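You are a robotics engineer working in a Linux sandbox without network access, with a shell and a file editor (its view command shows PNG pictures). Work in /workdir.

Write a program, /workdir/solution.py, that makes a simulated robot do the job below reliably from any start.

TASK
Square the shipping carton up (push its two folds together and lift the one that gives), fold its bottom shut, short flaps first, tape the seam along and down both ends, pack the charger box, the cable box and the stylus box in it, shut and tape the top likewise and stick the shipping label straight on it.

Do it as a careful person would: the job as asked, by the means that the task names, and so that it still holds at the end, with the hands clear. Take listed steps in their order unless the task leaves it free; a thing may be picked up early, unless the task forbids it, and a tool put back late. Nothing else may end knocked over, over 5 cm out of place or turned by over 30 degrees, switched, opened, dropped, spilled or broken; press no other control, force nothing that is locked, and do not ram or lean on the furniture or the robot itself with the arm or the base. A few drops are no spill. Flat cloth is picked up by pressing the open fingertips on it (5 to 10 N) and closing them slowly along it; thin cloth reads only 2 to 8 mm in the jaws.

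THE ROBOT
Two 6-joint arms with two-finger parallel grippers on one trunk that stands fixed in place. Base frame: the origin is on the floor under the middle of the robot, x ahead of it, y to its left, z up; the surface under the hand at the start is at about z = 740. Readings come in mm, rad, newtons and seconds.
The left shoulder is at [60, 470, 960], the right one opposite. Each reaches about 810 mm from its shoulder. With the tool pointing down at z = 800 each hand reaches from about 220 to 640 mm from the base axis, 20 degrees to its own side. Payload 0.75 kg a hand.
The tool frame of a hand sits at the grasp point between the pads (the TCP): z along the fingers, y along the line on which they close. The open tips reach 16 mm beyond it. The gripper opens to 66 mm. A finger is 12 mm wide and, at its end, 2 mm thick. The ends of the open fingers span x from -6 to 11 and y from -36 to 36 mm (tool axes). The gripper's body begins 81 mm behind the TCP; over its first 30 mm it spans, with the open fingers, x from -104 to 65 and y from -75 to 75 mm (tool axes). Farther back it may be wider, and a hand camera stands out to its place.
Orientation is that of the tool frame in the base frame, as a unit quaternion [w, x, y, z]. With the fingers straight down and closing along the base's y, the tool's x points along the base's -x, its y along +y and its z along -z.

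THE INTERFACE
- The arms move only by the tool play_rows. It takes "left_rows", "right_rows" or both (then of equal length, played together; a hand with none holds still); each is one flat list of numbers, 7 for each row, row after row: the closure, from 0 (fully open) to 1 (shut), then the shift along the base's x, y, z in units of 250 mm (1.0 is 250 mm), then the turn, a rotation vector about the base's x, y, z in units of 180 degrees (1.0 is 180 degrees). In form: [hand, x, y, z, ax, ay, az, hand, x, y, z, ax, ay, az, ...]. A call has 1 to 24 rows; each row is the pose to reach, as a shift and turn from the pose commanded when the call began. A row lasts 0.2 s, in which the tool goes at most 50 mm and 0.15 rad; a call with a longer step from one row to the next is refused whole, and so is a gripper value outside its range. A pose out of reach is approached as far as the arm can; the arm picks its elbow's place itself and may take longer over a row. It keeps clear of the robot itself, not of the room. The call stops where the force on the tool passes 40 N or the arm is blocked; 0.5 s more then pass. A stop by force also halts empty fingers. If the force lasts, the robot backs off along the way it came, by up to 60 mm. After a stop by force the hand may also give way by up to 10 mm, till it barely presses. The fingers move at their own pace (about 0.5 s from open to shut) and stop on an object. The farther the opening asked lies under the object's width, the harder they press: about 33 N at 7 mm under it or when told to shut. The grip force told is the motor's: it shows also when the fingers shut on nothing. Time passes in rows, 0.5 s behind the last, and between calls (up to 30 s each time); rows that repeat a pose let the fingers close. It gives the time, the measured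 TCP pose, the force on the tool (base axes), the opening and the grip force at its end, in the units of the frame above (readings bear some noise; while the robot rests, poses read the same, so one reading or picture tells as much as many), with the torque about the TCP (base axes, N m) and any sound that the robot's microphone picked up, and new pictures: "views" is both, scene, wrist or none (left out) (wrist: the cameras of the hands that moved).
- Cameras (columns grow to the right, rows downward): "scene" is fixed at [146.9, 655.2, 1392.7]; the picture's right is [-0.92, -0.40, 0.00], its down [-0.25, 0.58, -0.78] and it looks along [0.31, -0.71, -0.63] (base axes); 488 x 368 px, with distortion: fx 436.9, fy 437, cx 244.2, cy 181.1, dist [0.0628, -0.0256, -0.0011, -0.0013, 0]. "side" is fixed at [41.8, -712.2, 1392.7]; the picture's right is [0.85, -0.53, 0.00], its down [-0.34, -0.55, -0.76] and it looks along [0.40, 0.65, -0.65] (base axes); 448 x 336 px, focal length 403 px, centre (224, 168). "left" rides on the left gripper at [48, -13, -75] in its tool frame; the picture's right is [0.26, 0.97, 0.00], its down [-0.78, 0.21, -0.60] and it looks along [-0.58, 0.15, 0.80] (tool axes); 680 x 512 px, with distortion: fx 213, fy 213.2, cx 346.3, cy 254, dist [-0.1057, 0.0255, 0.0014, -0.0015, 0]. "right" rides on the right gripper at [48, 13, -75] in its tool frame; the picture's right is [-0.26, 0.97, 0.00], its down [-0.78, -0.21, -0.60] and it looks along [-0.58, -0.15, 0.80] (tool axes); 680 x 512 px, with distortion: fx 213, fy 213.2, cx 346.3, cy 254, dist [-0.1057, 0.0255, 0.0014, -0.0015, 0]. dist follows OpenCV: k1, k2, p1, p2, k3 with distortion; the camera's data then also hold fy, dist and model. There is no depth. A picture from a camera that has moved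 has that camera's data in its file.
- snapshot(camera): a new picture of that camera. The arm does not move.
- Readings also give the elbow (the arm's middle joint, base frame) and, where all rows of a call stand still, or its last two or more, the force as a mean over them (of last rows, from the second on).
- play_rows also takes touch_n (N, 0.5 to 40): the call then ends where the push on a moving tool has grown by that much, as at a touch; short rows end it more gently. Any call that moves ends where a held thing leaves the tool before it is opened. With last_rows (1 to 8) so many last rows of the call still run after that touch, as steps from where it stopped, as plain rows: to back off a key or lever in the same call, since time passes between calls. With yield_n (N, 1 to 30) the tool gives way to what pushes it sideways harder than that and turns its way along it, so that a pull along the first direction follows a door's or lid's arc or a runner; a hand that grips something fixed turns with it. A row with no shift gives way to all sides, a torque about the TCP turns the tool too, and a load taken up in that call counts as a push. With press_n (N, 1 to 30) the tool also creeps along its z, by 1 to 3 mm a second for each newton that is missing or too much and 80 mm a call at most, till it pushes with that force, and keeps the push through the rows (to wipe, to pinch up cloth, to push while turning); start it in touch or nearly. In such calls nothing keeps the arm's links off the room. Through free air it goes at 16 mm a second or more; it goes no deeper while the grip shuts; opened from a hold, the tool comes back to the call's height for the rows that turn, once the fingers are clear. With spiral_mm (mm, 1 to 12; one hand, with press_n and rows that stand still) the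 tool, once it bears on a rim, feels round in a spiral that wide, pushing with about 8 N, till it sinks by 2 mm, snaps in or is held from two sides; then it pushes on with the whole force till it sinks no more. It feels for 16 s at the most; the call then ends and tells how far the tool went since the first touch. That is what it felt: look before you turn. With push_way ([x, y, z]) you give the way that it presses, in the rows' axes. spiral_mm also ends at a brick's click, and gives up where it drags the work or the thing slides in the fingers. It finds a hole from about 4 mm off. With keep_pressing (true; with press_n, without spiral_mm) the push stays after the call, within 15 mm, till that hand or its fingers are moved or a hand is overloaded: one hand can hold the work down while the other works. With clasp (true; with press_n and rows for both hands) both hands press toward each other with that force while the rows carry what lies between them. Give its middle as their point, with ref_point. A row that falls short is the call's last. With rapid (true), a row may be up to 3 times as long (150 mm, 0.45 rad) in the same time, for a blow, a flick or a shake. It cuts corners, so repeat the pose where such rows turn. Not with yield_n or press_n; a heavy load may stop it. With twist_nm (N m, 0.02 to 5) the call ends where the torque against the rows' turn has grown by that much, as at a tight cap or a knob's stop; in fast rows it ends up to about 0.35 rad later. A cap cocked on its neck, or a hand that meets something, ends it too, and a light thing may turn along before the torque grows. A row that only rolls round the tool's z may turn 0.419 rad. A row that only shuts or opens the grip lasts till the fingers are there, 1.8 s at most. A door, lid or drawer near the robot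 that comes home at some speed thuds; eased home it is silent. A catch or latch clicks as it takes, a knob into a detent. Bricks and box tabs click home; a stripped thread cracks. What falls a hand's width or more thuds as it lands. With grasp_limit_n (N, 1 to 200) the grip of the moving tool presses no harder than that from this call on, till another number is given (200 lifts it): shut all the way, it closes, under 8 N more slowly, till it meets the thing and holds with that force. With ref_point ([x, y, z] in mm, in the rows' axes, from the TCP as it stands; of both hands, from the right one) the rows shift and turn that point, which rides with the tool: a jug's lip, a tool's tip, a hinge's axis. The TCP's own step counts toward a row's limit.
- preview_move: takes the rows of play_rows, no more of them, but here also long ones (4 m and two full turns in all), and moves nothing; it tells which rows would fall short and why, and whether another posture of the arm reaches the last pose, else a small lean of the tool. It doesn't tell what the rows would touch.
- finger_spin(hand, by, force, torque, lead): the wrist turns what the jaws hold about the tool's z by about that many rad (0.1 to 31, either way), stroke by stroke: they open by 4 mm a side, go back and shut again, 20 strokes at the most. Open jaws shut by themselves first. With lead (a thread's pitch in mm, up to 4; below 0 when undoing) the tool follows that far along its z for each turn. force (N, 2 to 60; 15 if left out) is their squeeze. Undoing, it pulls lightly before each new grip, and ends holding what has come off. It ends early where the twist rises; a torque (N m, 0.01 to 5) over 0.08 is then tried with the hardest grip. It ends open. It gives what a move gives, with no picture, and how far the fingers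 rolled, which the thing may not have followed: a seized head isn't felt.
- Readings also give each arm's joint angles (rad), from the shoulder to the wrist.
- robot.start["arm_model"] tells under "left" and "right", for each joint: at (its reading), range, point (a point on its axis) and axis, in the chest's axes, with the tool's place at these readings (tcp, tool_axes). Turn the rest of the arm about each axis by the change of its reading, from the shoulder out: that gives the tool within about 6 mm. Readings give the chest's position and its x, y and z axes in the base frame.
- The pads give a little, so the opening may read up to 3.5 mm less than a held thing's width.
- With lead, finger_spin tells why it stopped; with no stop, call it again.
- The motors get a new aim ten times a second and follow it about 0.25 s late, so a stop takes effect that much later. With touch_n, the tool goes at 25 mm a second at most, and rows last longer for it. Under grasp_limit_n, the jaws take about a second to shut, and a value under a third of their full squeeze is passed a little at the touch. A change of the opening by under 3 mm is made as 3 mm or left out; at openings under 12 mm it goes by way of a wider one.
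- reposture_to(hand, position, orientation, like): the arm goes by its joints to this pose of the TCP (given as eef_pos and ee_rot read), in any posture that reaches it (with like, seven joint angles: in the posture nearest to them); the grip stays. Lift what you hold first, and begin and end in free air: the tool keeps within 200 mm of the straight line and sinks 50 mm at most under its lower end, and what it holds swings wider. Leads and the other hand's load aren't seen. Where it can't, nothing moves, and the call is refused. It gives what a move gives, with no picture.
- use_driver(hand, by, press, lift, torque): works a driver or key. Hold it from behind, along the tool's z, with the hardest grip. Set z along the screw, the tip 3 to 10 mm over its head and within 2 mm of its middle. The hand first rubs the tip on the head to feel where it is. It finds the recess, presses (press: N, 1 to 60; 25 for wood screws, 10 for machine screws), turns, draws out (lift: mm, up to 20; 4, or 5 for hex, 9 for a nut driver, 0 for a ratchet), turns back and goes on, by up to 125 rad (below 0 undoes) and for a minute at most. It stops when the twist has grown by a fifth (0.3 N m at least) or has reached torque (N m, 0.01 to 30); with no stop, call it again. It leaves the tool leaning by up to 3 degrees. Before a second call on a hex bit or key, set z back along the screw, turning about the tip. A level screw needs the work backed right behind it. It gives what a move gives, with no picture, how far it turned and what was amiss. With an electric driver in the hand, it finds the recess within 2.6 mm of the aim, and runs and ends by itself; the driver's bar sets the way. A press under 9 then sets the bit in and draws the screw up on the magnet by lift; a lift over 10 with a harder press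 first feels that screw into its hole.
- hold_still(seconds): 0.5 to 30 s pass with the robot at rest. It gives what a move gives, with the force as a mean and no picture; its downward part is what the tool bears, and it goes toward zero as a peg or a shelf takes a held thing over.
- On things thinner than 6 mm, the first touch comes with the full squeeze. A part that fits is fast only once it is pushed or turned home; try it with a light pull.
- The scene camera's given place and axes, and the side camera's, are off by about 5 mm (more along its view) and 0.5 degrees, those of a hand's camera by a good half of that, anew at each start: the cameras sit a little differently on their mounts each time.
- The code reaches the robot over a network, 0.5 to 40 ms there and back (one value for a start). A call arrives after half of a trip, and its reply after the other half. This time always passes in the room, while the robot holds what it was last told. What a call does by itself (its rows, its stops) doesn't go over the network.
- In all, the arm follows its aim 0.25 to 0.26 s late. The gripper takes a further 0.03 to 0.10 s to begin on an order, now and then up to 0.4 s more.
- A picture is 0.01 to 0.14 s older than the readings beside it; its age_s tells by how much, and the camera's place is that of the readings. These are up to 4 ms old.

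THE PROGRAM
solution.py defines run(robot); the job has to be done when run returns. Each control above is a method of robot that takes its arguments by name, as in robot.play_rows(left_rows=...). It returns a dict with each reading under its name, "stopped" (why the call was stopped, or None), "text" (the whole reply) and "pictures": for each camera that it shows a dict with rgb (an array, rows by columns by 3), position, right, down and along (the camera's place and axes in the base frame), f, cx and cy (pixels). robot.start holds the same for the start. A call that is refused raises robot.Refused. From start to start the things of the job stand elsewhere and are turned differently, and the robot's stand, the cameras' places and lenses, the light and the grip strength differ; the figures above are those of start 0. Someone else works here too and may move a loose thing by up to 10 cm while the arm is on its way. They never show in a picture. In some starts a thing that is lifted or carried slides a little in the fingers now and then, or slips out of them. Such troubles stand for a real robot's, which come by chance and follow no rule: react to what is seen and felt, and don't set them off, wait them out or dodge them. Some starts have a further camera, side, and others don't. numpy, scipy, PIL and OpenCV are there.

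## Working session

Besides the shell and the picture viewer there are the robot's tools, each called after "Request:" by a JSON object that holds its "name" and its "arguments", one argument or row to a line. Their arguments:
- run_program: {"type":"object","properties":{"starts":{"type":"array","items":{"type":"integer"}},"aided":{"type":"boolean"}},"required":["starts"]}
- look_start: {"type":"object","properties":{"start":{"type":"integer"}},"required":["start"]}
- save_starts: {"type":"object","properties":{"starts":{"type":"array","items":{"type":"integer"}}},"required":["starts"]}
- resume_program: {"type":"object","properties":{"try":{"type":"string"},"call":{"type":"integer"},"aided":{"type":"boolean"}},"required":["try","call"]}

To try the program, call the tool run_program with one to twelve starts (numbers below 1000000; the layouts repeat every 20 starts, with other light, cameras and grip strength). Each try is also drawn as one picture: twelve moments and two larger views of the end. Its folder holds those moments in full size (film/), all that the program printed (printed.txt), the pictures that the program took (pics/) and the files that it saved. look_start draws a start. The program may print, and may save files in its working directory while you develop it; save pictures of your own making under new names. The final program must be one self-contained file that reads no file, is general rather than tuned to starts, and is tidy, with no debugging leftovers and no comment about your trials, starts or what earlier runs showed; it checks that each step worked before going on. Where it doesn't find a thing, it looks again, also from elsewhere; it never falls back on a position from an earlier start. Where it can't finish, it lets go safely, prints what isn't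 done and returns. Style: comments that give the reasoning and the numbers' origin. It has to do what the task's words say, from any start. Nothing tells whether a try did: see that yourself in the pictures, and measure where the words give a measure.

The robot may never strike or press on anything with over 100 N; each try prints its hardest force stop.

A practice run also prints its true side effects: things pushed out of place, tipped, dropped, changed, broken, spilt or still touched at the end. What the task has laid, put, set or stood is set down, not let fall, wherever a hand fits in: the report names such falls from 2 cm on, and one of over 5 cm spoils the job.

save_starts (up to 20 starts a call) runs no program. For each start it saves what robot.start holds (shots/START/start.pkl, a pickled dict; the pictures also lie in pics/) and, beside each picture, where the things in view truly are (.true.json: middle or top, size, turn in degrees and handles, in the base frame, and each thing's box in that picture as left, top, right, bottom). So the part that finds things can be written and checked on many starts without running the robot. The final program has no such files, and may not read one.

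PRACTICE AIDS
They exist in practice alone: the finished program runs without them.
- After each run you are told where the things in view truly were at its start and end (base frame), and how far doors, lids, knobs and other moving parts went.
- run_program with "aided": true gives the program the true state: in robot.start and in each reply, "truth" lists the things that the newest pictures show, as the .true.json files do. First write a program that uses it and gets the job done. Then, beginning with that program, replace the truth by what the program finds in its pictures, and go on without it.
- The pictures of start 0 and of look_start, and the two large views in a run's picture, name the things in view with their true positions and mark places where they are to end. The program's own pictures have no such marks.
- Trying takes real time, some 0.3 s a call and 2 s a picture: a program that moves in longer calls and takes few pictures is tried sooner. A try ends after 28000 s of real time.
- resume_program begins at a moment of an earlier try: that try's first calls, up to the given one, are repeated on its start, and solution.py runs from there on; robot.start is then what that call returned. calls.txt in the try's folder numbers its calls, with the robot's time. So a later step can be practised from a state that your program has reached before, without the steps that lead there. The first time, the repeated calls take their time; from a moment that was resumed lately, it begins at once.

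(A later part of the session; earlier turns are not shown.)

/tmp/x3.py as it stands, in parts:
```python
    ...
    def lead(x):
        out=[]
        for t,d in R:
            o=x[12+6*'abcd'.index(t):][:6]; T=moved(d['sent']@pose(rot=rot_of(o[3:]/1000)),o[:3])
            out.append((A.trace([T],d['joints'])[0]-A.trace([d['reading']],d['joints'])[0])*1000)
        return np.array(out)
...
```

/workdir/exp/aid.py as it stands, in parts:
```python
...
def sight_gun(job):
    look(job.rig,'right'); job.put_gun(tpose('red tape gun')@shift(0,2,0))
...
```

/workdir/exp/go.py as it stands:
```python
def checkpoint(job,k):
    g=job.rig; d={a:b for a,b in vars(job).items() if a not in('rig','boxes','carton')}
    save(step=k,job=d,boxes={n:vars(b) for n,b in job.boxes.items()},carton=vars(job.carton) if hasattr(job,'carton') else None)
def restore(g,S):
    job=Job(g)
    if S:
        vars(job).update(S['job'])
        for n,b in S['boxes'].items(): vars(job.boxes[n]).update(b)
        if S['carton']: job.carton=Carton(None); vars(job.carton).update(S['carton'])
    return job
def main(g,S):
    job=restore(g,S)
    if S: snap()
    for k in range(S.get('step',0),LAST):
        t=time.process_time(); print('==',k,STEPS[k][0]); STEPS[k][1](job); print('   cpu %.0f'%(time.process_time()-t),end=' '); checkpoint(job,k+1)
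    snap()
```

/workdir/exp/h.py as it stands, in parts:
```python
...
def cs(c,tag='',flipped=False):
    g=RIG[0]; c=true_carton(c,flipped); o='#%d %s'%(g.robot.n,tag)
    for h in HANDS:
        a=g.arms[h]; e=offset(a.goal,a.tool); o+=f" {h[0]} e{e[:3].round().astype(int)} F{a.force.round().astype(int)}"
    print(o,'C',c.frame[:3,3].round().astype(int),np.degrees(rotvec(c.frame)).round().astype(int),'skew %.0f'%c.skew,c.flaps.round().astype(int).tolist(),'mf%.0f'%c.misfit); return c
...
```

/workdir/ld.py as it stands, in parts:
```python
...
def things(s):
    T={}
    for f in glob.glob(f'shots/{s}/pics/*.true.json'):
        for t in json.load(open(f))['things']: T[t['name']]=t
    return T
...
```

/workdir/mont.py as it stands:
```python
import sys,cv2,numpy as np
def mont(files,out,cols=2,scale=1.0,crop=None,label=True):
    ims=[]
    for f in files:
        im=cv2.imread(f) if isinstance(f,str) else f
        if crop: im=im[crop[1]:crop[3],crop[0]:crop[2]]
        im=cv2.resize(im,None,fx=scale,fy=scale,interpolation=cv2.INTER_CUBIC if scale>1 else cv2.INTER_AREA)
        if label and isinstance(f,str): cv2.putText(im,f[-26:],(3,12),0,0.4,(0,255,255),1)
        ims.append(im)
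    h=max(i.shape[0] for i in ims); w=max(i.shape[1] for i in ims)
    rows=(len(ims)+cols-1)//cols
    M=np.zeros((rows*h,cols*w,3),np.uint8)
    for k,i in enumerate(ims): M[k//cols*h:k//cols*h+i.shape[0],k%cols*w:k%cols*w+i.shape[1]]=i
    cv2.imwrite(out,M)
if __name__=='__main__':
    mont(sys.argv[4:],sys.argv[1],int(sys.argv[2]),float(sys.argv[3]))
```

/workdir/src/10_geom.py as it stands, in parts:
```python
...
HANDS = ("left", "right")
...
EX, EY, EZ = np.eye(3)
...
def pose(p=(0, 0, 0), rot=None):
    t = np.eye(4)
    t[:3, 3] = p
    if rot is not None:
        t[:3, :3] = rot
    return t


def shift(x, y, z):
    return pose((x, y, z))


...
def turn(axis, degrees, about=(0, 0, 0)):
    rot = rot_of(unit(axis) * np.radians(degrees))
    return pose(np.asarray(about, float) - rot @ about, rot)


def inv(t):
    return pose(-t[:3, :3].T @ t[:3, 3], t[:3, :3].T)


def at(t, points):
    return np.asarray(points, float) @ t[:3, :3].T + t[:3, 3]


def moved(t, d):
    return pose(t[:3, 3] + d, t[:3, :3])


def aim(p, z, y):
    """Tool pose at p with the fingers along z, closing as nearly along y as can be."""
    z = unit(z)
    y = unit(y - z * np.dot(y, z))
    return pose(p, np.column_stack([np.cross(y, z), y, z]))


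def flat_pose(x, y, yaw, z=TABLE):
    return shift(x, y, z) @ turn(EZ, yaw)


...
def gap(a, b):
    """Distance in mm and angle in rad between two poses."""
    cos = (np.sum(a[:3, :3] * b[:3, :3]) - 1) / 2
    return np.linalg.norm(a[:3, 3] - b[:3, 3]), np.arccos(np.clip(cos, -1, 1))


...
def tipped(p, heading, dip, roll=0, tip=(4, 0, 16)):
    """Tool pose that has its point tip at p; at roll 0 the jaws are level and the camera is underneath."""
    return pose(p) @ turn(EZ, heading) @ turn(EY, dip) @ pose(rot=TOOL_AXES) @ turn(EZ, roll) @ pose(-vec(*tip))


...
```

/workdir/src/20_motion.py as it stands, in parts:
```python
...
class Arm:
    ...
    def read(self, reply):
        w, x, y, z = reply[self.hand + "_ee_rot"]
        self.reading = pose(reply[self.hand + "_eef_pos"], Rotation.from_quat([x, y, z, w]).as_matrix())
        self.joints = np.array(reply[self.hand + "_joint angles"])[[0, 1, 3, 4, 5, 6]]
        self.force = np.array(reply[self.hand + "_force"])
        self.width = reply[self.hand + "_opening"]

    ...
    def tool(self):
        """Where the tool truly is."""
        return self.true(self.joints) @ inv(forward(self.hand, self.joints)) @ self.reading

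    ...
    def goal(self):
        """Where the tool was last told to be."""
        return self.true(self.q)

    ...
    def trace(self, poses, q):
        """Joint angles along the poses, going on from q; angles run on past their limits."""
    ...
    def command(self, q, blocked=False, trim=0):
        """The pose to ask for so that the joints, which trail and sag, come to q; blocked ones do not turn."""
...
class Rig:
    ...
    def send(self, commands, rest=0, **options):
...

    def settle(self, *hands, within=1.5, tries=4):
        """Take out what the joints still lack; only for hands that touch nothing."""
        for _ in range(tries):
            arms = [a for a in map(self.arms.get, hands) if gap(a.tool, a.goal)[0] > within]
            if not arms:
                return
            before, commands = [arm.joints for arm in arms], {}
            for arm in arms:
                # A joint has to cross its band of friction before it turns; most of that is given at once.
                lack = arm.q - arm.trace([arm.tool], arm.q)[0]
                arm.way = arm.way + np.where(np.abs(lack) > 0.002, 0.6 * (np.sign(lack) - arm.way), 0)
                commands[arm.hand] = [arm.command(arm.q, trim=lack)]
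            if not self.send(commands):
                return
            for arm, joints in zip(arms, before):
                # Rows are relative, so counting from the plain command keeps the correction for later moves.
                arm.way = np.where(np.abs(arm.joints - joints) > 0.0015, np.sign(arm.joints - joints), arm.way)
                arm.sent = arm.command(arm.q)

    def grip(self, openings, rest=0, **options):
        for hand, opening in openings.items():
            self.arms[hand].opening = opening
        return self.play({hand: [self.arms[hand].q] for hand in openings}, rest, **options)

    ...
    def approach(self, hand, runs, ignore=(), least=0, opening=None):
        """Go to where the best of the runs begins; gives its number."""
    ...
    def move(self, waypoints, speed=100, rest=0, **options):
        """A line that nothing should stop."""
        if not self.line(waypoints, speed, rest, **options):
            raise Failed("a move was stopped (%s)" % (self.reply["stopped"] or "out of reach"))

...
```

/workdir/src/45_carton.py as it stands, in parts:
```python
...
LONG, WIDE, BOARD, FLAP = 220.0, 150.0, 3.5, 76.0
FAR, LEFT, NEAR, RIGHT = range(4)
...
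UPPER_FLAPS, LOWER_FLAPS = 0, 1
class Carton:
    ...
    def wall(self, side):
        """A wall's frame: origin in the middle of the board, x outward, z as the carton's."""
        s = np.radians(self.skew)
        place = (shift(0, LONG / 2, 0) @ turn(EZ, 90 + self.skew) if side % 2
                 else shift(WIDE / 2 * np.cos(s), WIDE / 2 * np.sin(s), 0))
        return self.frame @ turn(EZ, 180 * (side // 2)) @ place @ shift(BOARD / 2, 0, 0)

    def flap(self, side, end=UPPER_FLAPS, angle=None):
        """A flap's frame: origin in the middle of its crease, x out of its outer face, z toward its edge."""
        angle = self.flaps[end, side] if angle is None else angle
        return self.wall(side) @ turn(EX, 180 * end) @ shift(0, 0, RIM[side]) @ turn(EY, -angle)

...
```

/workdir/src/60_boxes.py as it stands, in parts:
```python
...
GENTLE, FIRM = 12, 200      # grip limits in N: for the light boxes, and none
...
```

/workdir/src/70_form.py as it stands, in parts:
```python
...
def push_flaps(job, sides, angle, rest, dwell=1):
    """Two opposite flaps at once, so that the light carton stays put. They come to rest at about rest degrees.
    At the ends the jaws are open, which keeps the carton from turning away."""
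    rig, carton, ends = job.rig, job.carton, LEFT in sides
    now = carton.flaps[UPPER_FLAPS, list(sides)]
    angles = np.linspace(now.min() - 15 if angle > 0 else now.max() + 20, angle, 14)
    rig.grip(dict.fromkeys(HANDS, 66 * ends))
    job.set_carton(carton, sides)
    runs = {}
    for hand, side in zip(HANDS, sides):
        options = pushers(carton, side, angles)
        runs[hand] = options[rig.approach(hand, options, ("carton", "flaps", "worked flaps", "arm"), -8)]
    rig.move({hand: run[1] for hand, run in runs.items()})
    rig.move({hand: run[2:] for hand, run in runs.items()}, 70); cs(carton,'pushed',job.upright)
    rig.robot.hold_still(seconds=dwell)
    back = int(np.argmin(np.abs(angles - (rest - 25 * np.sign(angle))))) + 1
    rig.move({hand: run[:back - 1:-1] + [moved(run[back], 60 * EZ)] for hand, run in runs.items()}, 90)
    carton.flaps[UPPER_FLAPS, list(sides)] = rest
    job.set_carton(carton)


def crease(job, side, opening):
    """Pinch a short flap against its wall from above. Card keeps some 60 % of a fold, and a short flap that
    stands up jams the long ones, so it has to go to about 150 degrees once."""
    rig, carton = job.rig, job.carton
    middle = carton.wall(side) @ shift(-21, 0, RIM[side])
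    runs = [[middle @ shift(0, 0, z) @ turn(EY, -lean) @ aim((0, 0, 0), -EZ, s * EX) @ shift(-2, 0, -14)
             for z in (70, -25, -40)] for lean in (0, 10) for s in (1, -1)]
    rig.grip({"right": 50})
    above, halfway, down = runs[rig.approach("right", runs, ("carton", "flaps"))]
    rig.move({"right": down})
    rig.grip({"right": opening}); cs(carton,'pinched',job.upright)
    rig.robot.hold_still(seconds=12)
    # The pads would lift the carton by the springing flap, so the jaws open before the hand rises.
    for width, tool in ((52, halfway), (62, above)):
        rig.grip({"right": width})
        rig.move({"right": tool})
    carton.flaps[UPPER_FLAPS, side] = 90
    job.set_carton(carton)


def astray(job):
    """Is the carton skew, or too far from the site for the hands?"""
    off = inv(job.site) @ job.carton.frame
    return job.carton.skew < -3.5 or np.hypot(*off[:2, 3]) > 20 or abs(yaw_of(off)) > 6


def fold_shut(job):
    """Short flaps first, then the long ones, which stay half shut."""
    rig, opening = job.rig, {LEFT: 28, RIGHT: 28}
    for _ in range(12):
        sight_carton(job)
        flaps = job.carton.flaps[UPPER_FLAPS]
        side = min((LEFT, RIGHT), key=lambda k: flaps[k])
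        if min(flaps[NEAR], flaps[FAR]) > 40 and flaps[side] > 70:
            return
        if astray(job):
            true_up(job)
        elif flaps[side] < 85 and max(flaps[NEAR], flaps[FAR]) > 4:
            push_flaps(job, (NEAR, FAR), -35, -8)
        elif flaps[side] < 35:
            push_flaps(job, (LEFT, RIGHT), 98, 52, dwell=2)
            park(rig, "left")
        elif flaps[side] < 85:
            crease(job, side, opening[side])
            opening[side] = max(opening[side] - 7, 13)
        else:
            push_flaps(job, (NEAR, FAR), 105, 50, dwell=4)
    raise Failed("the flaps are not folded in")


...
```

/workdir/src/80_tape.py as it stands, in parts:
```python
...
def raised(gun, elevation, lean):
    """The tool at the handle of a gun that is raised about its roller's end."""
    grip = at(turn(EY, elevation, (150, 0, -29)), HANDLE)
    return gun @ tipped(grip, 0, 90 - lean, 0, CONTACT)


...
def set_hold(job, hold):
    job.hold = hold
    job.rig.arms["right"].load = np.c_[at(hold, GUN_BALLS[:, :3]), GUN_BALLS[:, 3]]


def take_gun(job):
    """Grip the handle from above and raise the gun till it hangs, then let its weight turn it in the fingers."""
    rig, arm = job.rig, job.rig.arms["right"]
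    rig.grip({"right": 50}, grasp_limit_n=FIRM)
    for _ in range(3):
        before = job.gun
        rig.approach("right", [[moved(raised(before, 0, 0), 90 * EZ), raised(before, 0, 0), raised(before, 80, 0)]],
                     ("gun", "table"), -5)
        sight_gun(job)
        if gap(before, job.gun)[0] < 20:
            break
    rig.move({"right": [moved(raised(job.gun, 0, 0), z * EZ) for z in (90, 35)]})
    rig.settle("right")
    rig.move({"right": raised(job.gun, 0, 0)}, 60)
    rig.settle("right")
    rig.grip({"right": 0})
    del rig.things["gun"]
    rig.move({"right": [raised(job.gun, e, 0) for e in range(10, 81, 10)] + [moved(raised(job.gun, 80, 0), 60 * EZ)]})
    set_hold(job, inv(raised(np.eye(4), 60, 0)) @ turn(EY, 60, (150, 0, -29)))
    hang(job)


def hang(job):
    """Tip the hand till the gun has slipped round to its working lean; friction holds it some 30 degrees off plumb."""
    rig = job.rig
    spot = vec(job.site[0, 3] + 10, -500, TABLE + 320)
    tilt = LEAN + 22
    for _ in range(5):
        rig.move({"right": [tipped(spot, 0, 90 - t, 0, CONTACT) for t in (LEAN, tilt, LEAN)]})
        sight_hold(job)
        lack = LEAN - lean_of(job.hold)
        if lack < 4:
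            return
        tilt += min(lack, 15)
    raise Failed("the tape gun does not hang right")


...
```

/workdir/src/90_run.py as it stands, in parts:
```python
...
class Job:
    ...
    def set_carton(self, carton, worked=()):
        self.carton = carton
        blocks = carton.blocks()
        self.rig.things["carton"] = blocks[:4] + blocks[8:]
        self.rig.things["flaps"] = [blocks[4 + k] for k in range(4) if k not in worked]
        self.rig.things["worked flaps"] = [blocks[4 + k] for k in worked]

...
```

```bash
cd /workdir
python3 - <<'E'
p='src/20_motion.py'; s=open(p).read()
a=s.index('    def settle('); b=s.index('    def grip(')
s=s[:a]+'''    def settle(self, *hands, within=1.5, tries=3):
        """Take out what the joints still lack; only for hands that touch nothing."""
        for _ in range(tries):
            commands = {}
            for arm in (a for a in map(self.arms.get, hands) if gap(a.tool, a.goal)[0] > within):
                # Friction swallows small reversals, so a joint that went too far backs off and comes the same way again.
                q, lack = arm.q, arm.q - arm.trace([arm.tool], arm.q)[0]
                again = (np.abs(lack) > 0.001) & (lack * arm.way < np.abs(lack))
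                back = arm.command(q - np.where(arm.way < 0, -0.005, 0.005) * again, trim=lack)
                commands[arm.hand] = [back] * 3 + [arm.command(q, trim=lack)]
            if not commands or not self.send(commands):
                return
            # Rows are relative, so counting from the plain command keeps the correction for later moves.
            for arm in map(self.arms.get, commands):
                arm.sent = arm.command(arm.q)

    def insist(self, *hands):
        """Ask once more for what soft joints under load have not given."""
        arms = [self.arms[hand] for hand in hands]
        self.move({a.hand: moved(a.goal, np.clip(a.goal[:3, 3] - a.tool[:3, 3], -18, 18)) for a in arms}, 60)

'''+s[b:]
open(p,'w').write(s)
p='src/70_form.py'; s=open(p).read()
s=s.replace('''70); cs(carton,'pushed',job.upright)
''','''70)
    rig.insist(*HANDS); cs(carton,'pushed',job.upright)
''')
a=s.index("    middle = carton.wall(side) @ shift(-21"); b=s.index("def astray(")
s=s[:a]+'''    start = carton.flaps[UPPER_FLAPS, side] - 15
    # The inner fingertip follows the flap's arc, so that it need not slide; the outer one clears the wall.
    tips = [at(inv(carton.wall(side)) @ carton.flap(side, angle=a), (BOARD / 2, 0, 50))
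            for a in np.linspace(min(start, 60), 140, 8)]
    runs = [[carton.wall(side) @ pose(p) @ turn(EY, -lean) @ aim((0, 0, 0), -EZ, s * EX) @ shift(-2, s * 32, -15)
             for p in [tips[0] + 50 * EZ] + tips] for lean in (0, 10) for s in (1, -1)]
    rig.grip({"right": 62})
    run = runs[rig.approach("right", runs, ("carton", "flaps"))]
    rig.move({"right": run[1:]}, 80); cs(carton,'down',job.upright)
    rig.grip({"right": opening}); cs(carton,'pinched',job.upright)
    rig.robot.hold_still(seconds=12)
    rig.grip({"right": 62})
    rig.move({"right": run[:3:-1] + [moved(run[4], 70 * EZ)]}, 80)
    carton.flaps[UPPER_FLAPS, side] = 90
    job.set_carton(carton)


'''+s[b:]
s=s.replace("push_flaps(job, (LEFT, RIGHT), 98, 52, dwell=2)","push_flaps(job, (LEFT, RIGHT), 96, 52, dwell=2)").replace("(NEAR, FAR), 105, 50, dwell=4)","(NEAR, FAR), 95, 50, dwell=4)")
open(p,'w').write(s)
E
./go 6 runs/056_start13/state_159.pkl
```

```text
(no output)
```

Request:
{"name": "resume_program", "arguments": {
  "try": "056_start13",
  "call": 159,
  "aided": true
}}

```text
start 13: the program ran to its end; ended at 429 s after 71 calls; force stops 0; side effects: ship gun is still touched; picture: runs/058_start13/film.png
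truly, at the start (base frame, mm): shipping carton middle [425.0, -175.0, 742.0], turned -90.0 degrees; charger box middle [427.0, 10.0, 758.0], turned 13.0 degrees; shipping carton inside top [380.0, -175.0, 818.0], turned -90.0 degrees; cable box middle [434.0, 150.0, 752.0], turned 140.0 degrees; stylus box middle [329.0, 128.0, 751.0], turned 106.0 degrees; shipping label middle [535.0, 95.0, 815.0], turned -90.0 degrees; shipping carton left bottom flap middle [340.0, -140.0, 748.0], turned to 0.0 degrees (shut 90.0, open 0.0); shipping carton front bottom flap middle [336.0, -175.0, 742.0], turned to 0.0 degrees (shut 90.0, open 0.0); shipping carton left wall middle [425.0, -140.0, 748.0], turned to 2.0 degrees (shut 90.0, open 0.0); shipping carton back bottom flap middle [336.0, -325.0, 751.0], turned to 0.0 degrees (shut 90.0, open 0.0); shipping carton back wall middle [425.0, -325.0, 751.0], turned to 178.0 degrees (shut 90.0, open 0.0); shipping carton right bottom flap middle [340.0, -360.0, 744.0], turned to -0.0 degrees (shut 90.0, open 0.0); shipping carton left top flap middle [510.0, -140.0, 748.0], turned to 0.0 degrees (shut 90.0, open 0.0); shipping carton front top flap middle [514.0, -175.0, 742.0], turned to 0.0 degrees (shut 90.0, open 0.0); shipping carton right wall middle [425.0, -360.0, 744.0], turned to 2.0 degrees (shut 90.0, open 0.0); shipping carton back top flap middle [514.0, -325.0, 751.0], turned to 0.0 degrees (shut 90.0, open 0.0)
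truly, at the end (base frame, mm): shipping carton middle [273.0, -230.0, 866.0], turned -80.0 degrees; charger box middle [378.0, 238.0, 758.0], turned 44.0 degrees; shipping carton inside top [348.0, -217.0, 911.0], turned -80.0 degrees; cable box middle [434.0, 150.0, 752.0], turned 140.0 degrees; stylus box middle [280.0, 201.0, 751.0], turned 90.0 degrees; shipping label middle [535.0, 95.0, 815.0], turned -90.0 degrees; red tape gun middle [449.0, -585.0, 769.0], turned 9.0 degrees; shipping carton right top flap middle [367.0, -326.0, 782.0], turned to -0.0 degrees (shut 90.0, open 0.0); shipping carton right wall middle [367.0, -326.0, 866.0], turned to 91.0 degrees (shut 90.0, open 0.0); shipping carton right bottom flap middle [360.0, -288.0, 911.0], turned to 92.7 degrees (shut 90.0, open 0.0); shipping carton front top flap middle [273.0, -230.0, 778.0], turned to 0.0 degrees (shut 90.0, open 0.0); shipping carton back top flap middle [423.0, -202.0, 778.0], turned to 1.2 degrees (shut 90.0, open 0.0); shipping carton back wall middle [424.0, -201.0, 866.0], turned to 89.0 degrees (shut 90.0, open 0.0); shipping carton front bottom flap middle [302.0, -225.0, 941.0], turned to 51.8 degrees (shut 90.0, open 0.0); shipping carton back bottom flap middle [394.0, -206.0, 941.0], turned to 52.1 degrees (shut 90.0, open 0.0)
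truly, parts that move: shipping carton left bottom flap turns from 90 (shut) to 0 (open) degrees: 0 at the start, 0 to 145.7 on the way, 88.2 at the end; shipping carton front bottom flap turns from 90 (shut) to 0 (open) degrees: 0 at the start, -0.1 to 90.5 on the way, 51.8 at the end; shipping carton left wall turns from 90 (shut) to 0 (open) degrees: 2 at the start, 2 to 91.3 on the way, 91 at the end; shipping carton back bottom flap turns from 90 (shut) to 0 (open) degrees: 0 at the start, -0.9 to 90.6 on the way, 52.1 at the end; shipping carton back wall turns from 90 (shut) to 0 (open) degrees: 178 at the start, 88.7 to 178 on the way, 89 at the end; shipping carton right bottom flap turns from 90 (shut) to 0 (open) degrees: -0 at the start, -0 to 153 on the way, 92.7 at the end; shipping carton left top flap turns from 90 (shut) to 0 (open) degrees: 0 at the start, 0 to 0 on the way, 0 at the end; shipping carton front top flap turns from 90 (shut) to 0 (open) degrees: 0 at the start, -1.9 to 0.9 on the way, 0 at the end
EXC
```

```bash
cd /workdir && ./o | grep -v approach
```

```text
runs/058_start13
== 4 folding the bottom shut
#2 sight l e[ 0  0 12] F[ 3 -3 -3] r e[0 0 0] F[-1 -1 -7] C [ 353 -204  866] [ 0  0 10] skew -14 [[0, 0, 0, 0], [0, 0, 0, 0]] mf1
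#13 sight l e[1 0 1] F[  4 -11  -6] r e[1 0 0] F[-2 -1 -8] C [ 352 -213  866] [ 0  0 10] skew 1 [[0, 0, 0, 0], [0, 0, 1, 0]] mf1
#22 pushed l e[ 0 -1 18] F[ 4 -4 14] r e[6 0 6] F[ 9 -4 15] C [ 353 -212  866] [ 0  0 10] skew 1 [[0, 90, 0, 100], [1, 0, 1, 0]] mf1
#26 sight l e[0 0 1] F[ 8 -4  5] r e[ 0 -1  1] F[ 0 -1 -6] C [ 352 -212  866] [ 0  0 10] skew 1 [[-1, 50, 0, 56], [0, 0, 1, 0]] mf1
#32 down l e[-2  2  0] F[ 6 -2  2] r e[0 1 3] F[ -8 -11   4] C [ 353 -213  866] [ 0  0 10] skew 1 [[-1, 141, 0, 56], [1, 0, 0, 0]] mf1
#33 pinched l e[-2  2  0] F[ 5 -2  2] r e[-1  2  3] F[-5 -6  3] C [ 351 -201  866] [ 0  0 11] skew 1 [[-1, 145, 0, 56], [1, 0, 0, 0]] mf1
#37 sight l e[-3  3  0] F[ 3 -1  1] r e[ 0 -1  1] F[-1 -1 -8] C [ 352 -201  866] [ 0  0 11] skew 0 [[-1, 88, 0, 56], [1, 0, 0, 0]] mf1
#43 down l e[-3  3  1] F[ 2 -1  2] r e[2 2 0] F[2 4 9] C [ 352 -199  866] [ 0  0 11] skew -0 [[-1, 88, 0, 142], [1, 0, 0, 0]] mf1
#44 pinched l e[-3  3  1] F[ 2 -2  1] r e[ 3  0 -1] F[2 2 6] C [ 352 -209  866] [ 0  0 11] skew -0 [[-1, 88, 0, 148], [1, 0, 0, 0]] mf1
#48 sight l e[-4  3  1] F[ 2 -1  0] r e[ 0  0 -3] F[ 0 -1 -8] C [ 351 -211  866] [ 0  0 11] skew -0 [[-1, 88, 0, 93], [0, 0, 1, 0]] mf1
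#59 pushed l e[ 1 -5 22] F[ 0 -8 12] r e[10 -5 16] F[10 -6 25] C [ 351 -215  866] [ 0  0 10] skew 1 [[90, 93, 90, 93], [3, 0, -2, 0]] mf1
#62 sight l e[-2 -1 -1] F[ 1  1 -7] r e[ 1 -2  0] F[-1  0 -8] C [ 348 -216  866] [ 0  0 10] skew 1 [[52, 88, 52, 93], [1, 0, 0, 0]] mf1
   cpu 2 saved at 221
== 5 taping the bottom
Traceback (most recent call last):
  File "solution.py", line 1646, in run
    try: main(g,S)
         ~~~~^^^^^
  File "solution.py", line 1703, in main
    t=time.process_time(); print('==',k,STEPS[k][0]); STEPS[k][1](job); print('   cpu %.0f'%(time.process_time()-t),end=' '); checkpoint(job,k+1)
                                                      ~~~~~~~~~~~^^^^^
  File "solution.py", line 1424, in tape
    take_gun(job)
    ~~~~~~~~^^^^^
  File "solution.py", line 1311, in take_gun
    rig.move({"right": [raised(job.gun, e, 0) for e in range(10, 81, 10)] + [moved(raised(job.gun, 80, 0), 60 * EZ)]})
    ~~~~~~~~^^^^^^^^^^^^^^^^^^^^^^^^^^^^^^^^^^^^^^^^^^^^^^^^^^^^^^^^^^^^^^^^^^^^^^^^^^^^^^^^^^^^^^^^^^^^^^^^^^^^^^^^^^
  File "solution.py", line 455, in move
    if not self.line(waypoints, speed, rest, **options):
           ~~~~~~~~~^^^^^^^^^^^^^^^^^^^^^^^^^^^^^^^^^^^
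  File "solution.py", line 390, in line
    raise Failed("a move lies out of the arm's reach")
<run_path>.Failed: a move lies out of the arm's reach
```

```bash
cd /workdir && python3 - <<'E'
p='src/70_form.py'; s=open(p).read()
s=s.replace("{LEFT: 28, RIGHT: 28}","{LEFT: 25, RIGHT: 25}").replace("(NEAR, FAR), 95, 50, dwell=4)","(NEAR, FAR), 90, 50, dwell=4)").replace("max(opening[side] - 7, 13)","max(opening[side] - 6, 13)")
open(p,'w').write(s)
p='src/80_tape.py'; s=open(p).read()
a=s.index("def take_gun("); b=s.index("def hang(")
s=s[:a]+'''def take_gun(job):
    """Grip the handle from above and lift it; the gun turns in the fingers till it hangs."""
    rig = job.rig
    rig.grip({"right": 50}, grasp_limit_n=FIRM)
    for _ in range(3):
        before = job.gun
        rig.approach("right", [[moved(raised(before, 0, 0), z * EZ) for z in (90, 0)]], ("gun", "table"), -5)
        sight_gun(job)
        if gap(before, job.gun)[0] < 20:
            break
    grip = raised(job.gun, 0, 0)
    rig.move({"right": [moved(grip, z * EZ) for z in (90, 35)]})
    rig.settle("right")
    rig.move({"right": grip}, 60)
    rig.settle("right")
    rig.grip({"right": 0})
    del rig.things["gun"]
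    rig.move({"right": [moved(grip, 100 * EZ), grip @ shift(0, 0, -280) @ turn(EY, -15)]})
    set_hold(job, inv(raised(np.eye(4), 60, 0)) @ turn(EY, 60, (150, 0, -29)))
    hang(job)


'''+s[b:]
open(p,'w').write(s)
E
python3 - <<'E'
import sys; sys.path.insert(0,'/workdir')
from ld import *
G=raised(flat_pose(449,-585,9,769),0,0); print(G, G@shift(0,0,-280)@turn(EY,-15), tipped((0,0,0),9,75,0))
E
./go 6 runs/058_start13/state_221.pkl
```

```text
[[  -1.    -0.2    0.   381.6]
 [  -0.2    1.     0.  -613.4]
 [  -0.     0.    -1.   781. ]
 [   0.     0.     0.     1. ]] [[  -1.    -0.2    0.3  381.6]
 [  -0.2    1.     0.  -613.4]
 [  -0.3    0.    -1.  1061. ]
 [   0.     0.     0.     1. ]] [[-1.  -0.2  0.3 -0.3]
 [-0.2  1.   0.  -0. ]
 [-0.3  0.  -1.  16.5]
 [ 0.   0.   0.   1. ]]
```

```bash
cd /workdir && cat go && wc -l src/*.py exp/aid.py exp/h.py
```

```text
#!/bin/bash
# go LAST [state.pkl] : build the pipeline (steps < LAST) with the harness; SEE=... picks the perception files
cd /workdir
{ cat src/[1-4]*.py ${SEE:-exp/aid.py} src/[6-9]*.py exp/h.py exp/go.py $MORE; echo "LAST=$1"; python3 -c "
import sys
print('STATE=',repr(open(sys.argv[1],'rb').read()) if len(sys.argv)>1 else None)" $2; } > solution.py
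python3 -m py_compile solution.py && rm -rf __pycache__
  168 src/10_geom.py
  322 src/20_motion.py
  130 src/30_view.py
  127 src/40_calibrate.py
   39 src/45_carton.py
  124 src/60_boxes.py
  312 src/70_form.py
  186 src/80_tape.py
   46 src/85_label.py
  109 src/90_run.py
   42 exp/aid.py
   83 exp/h.py
 1688 total
```

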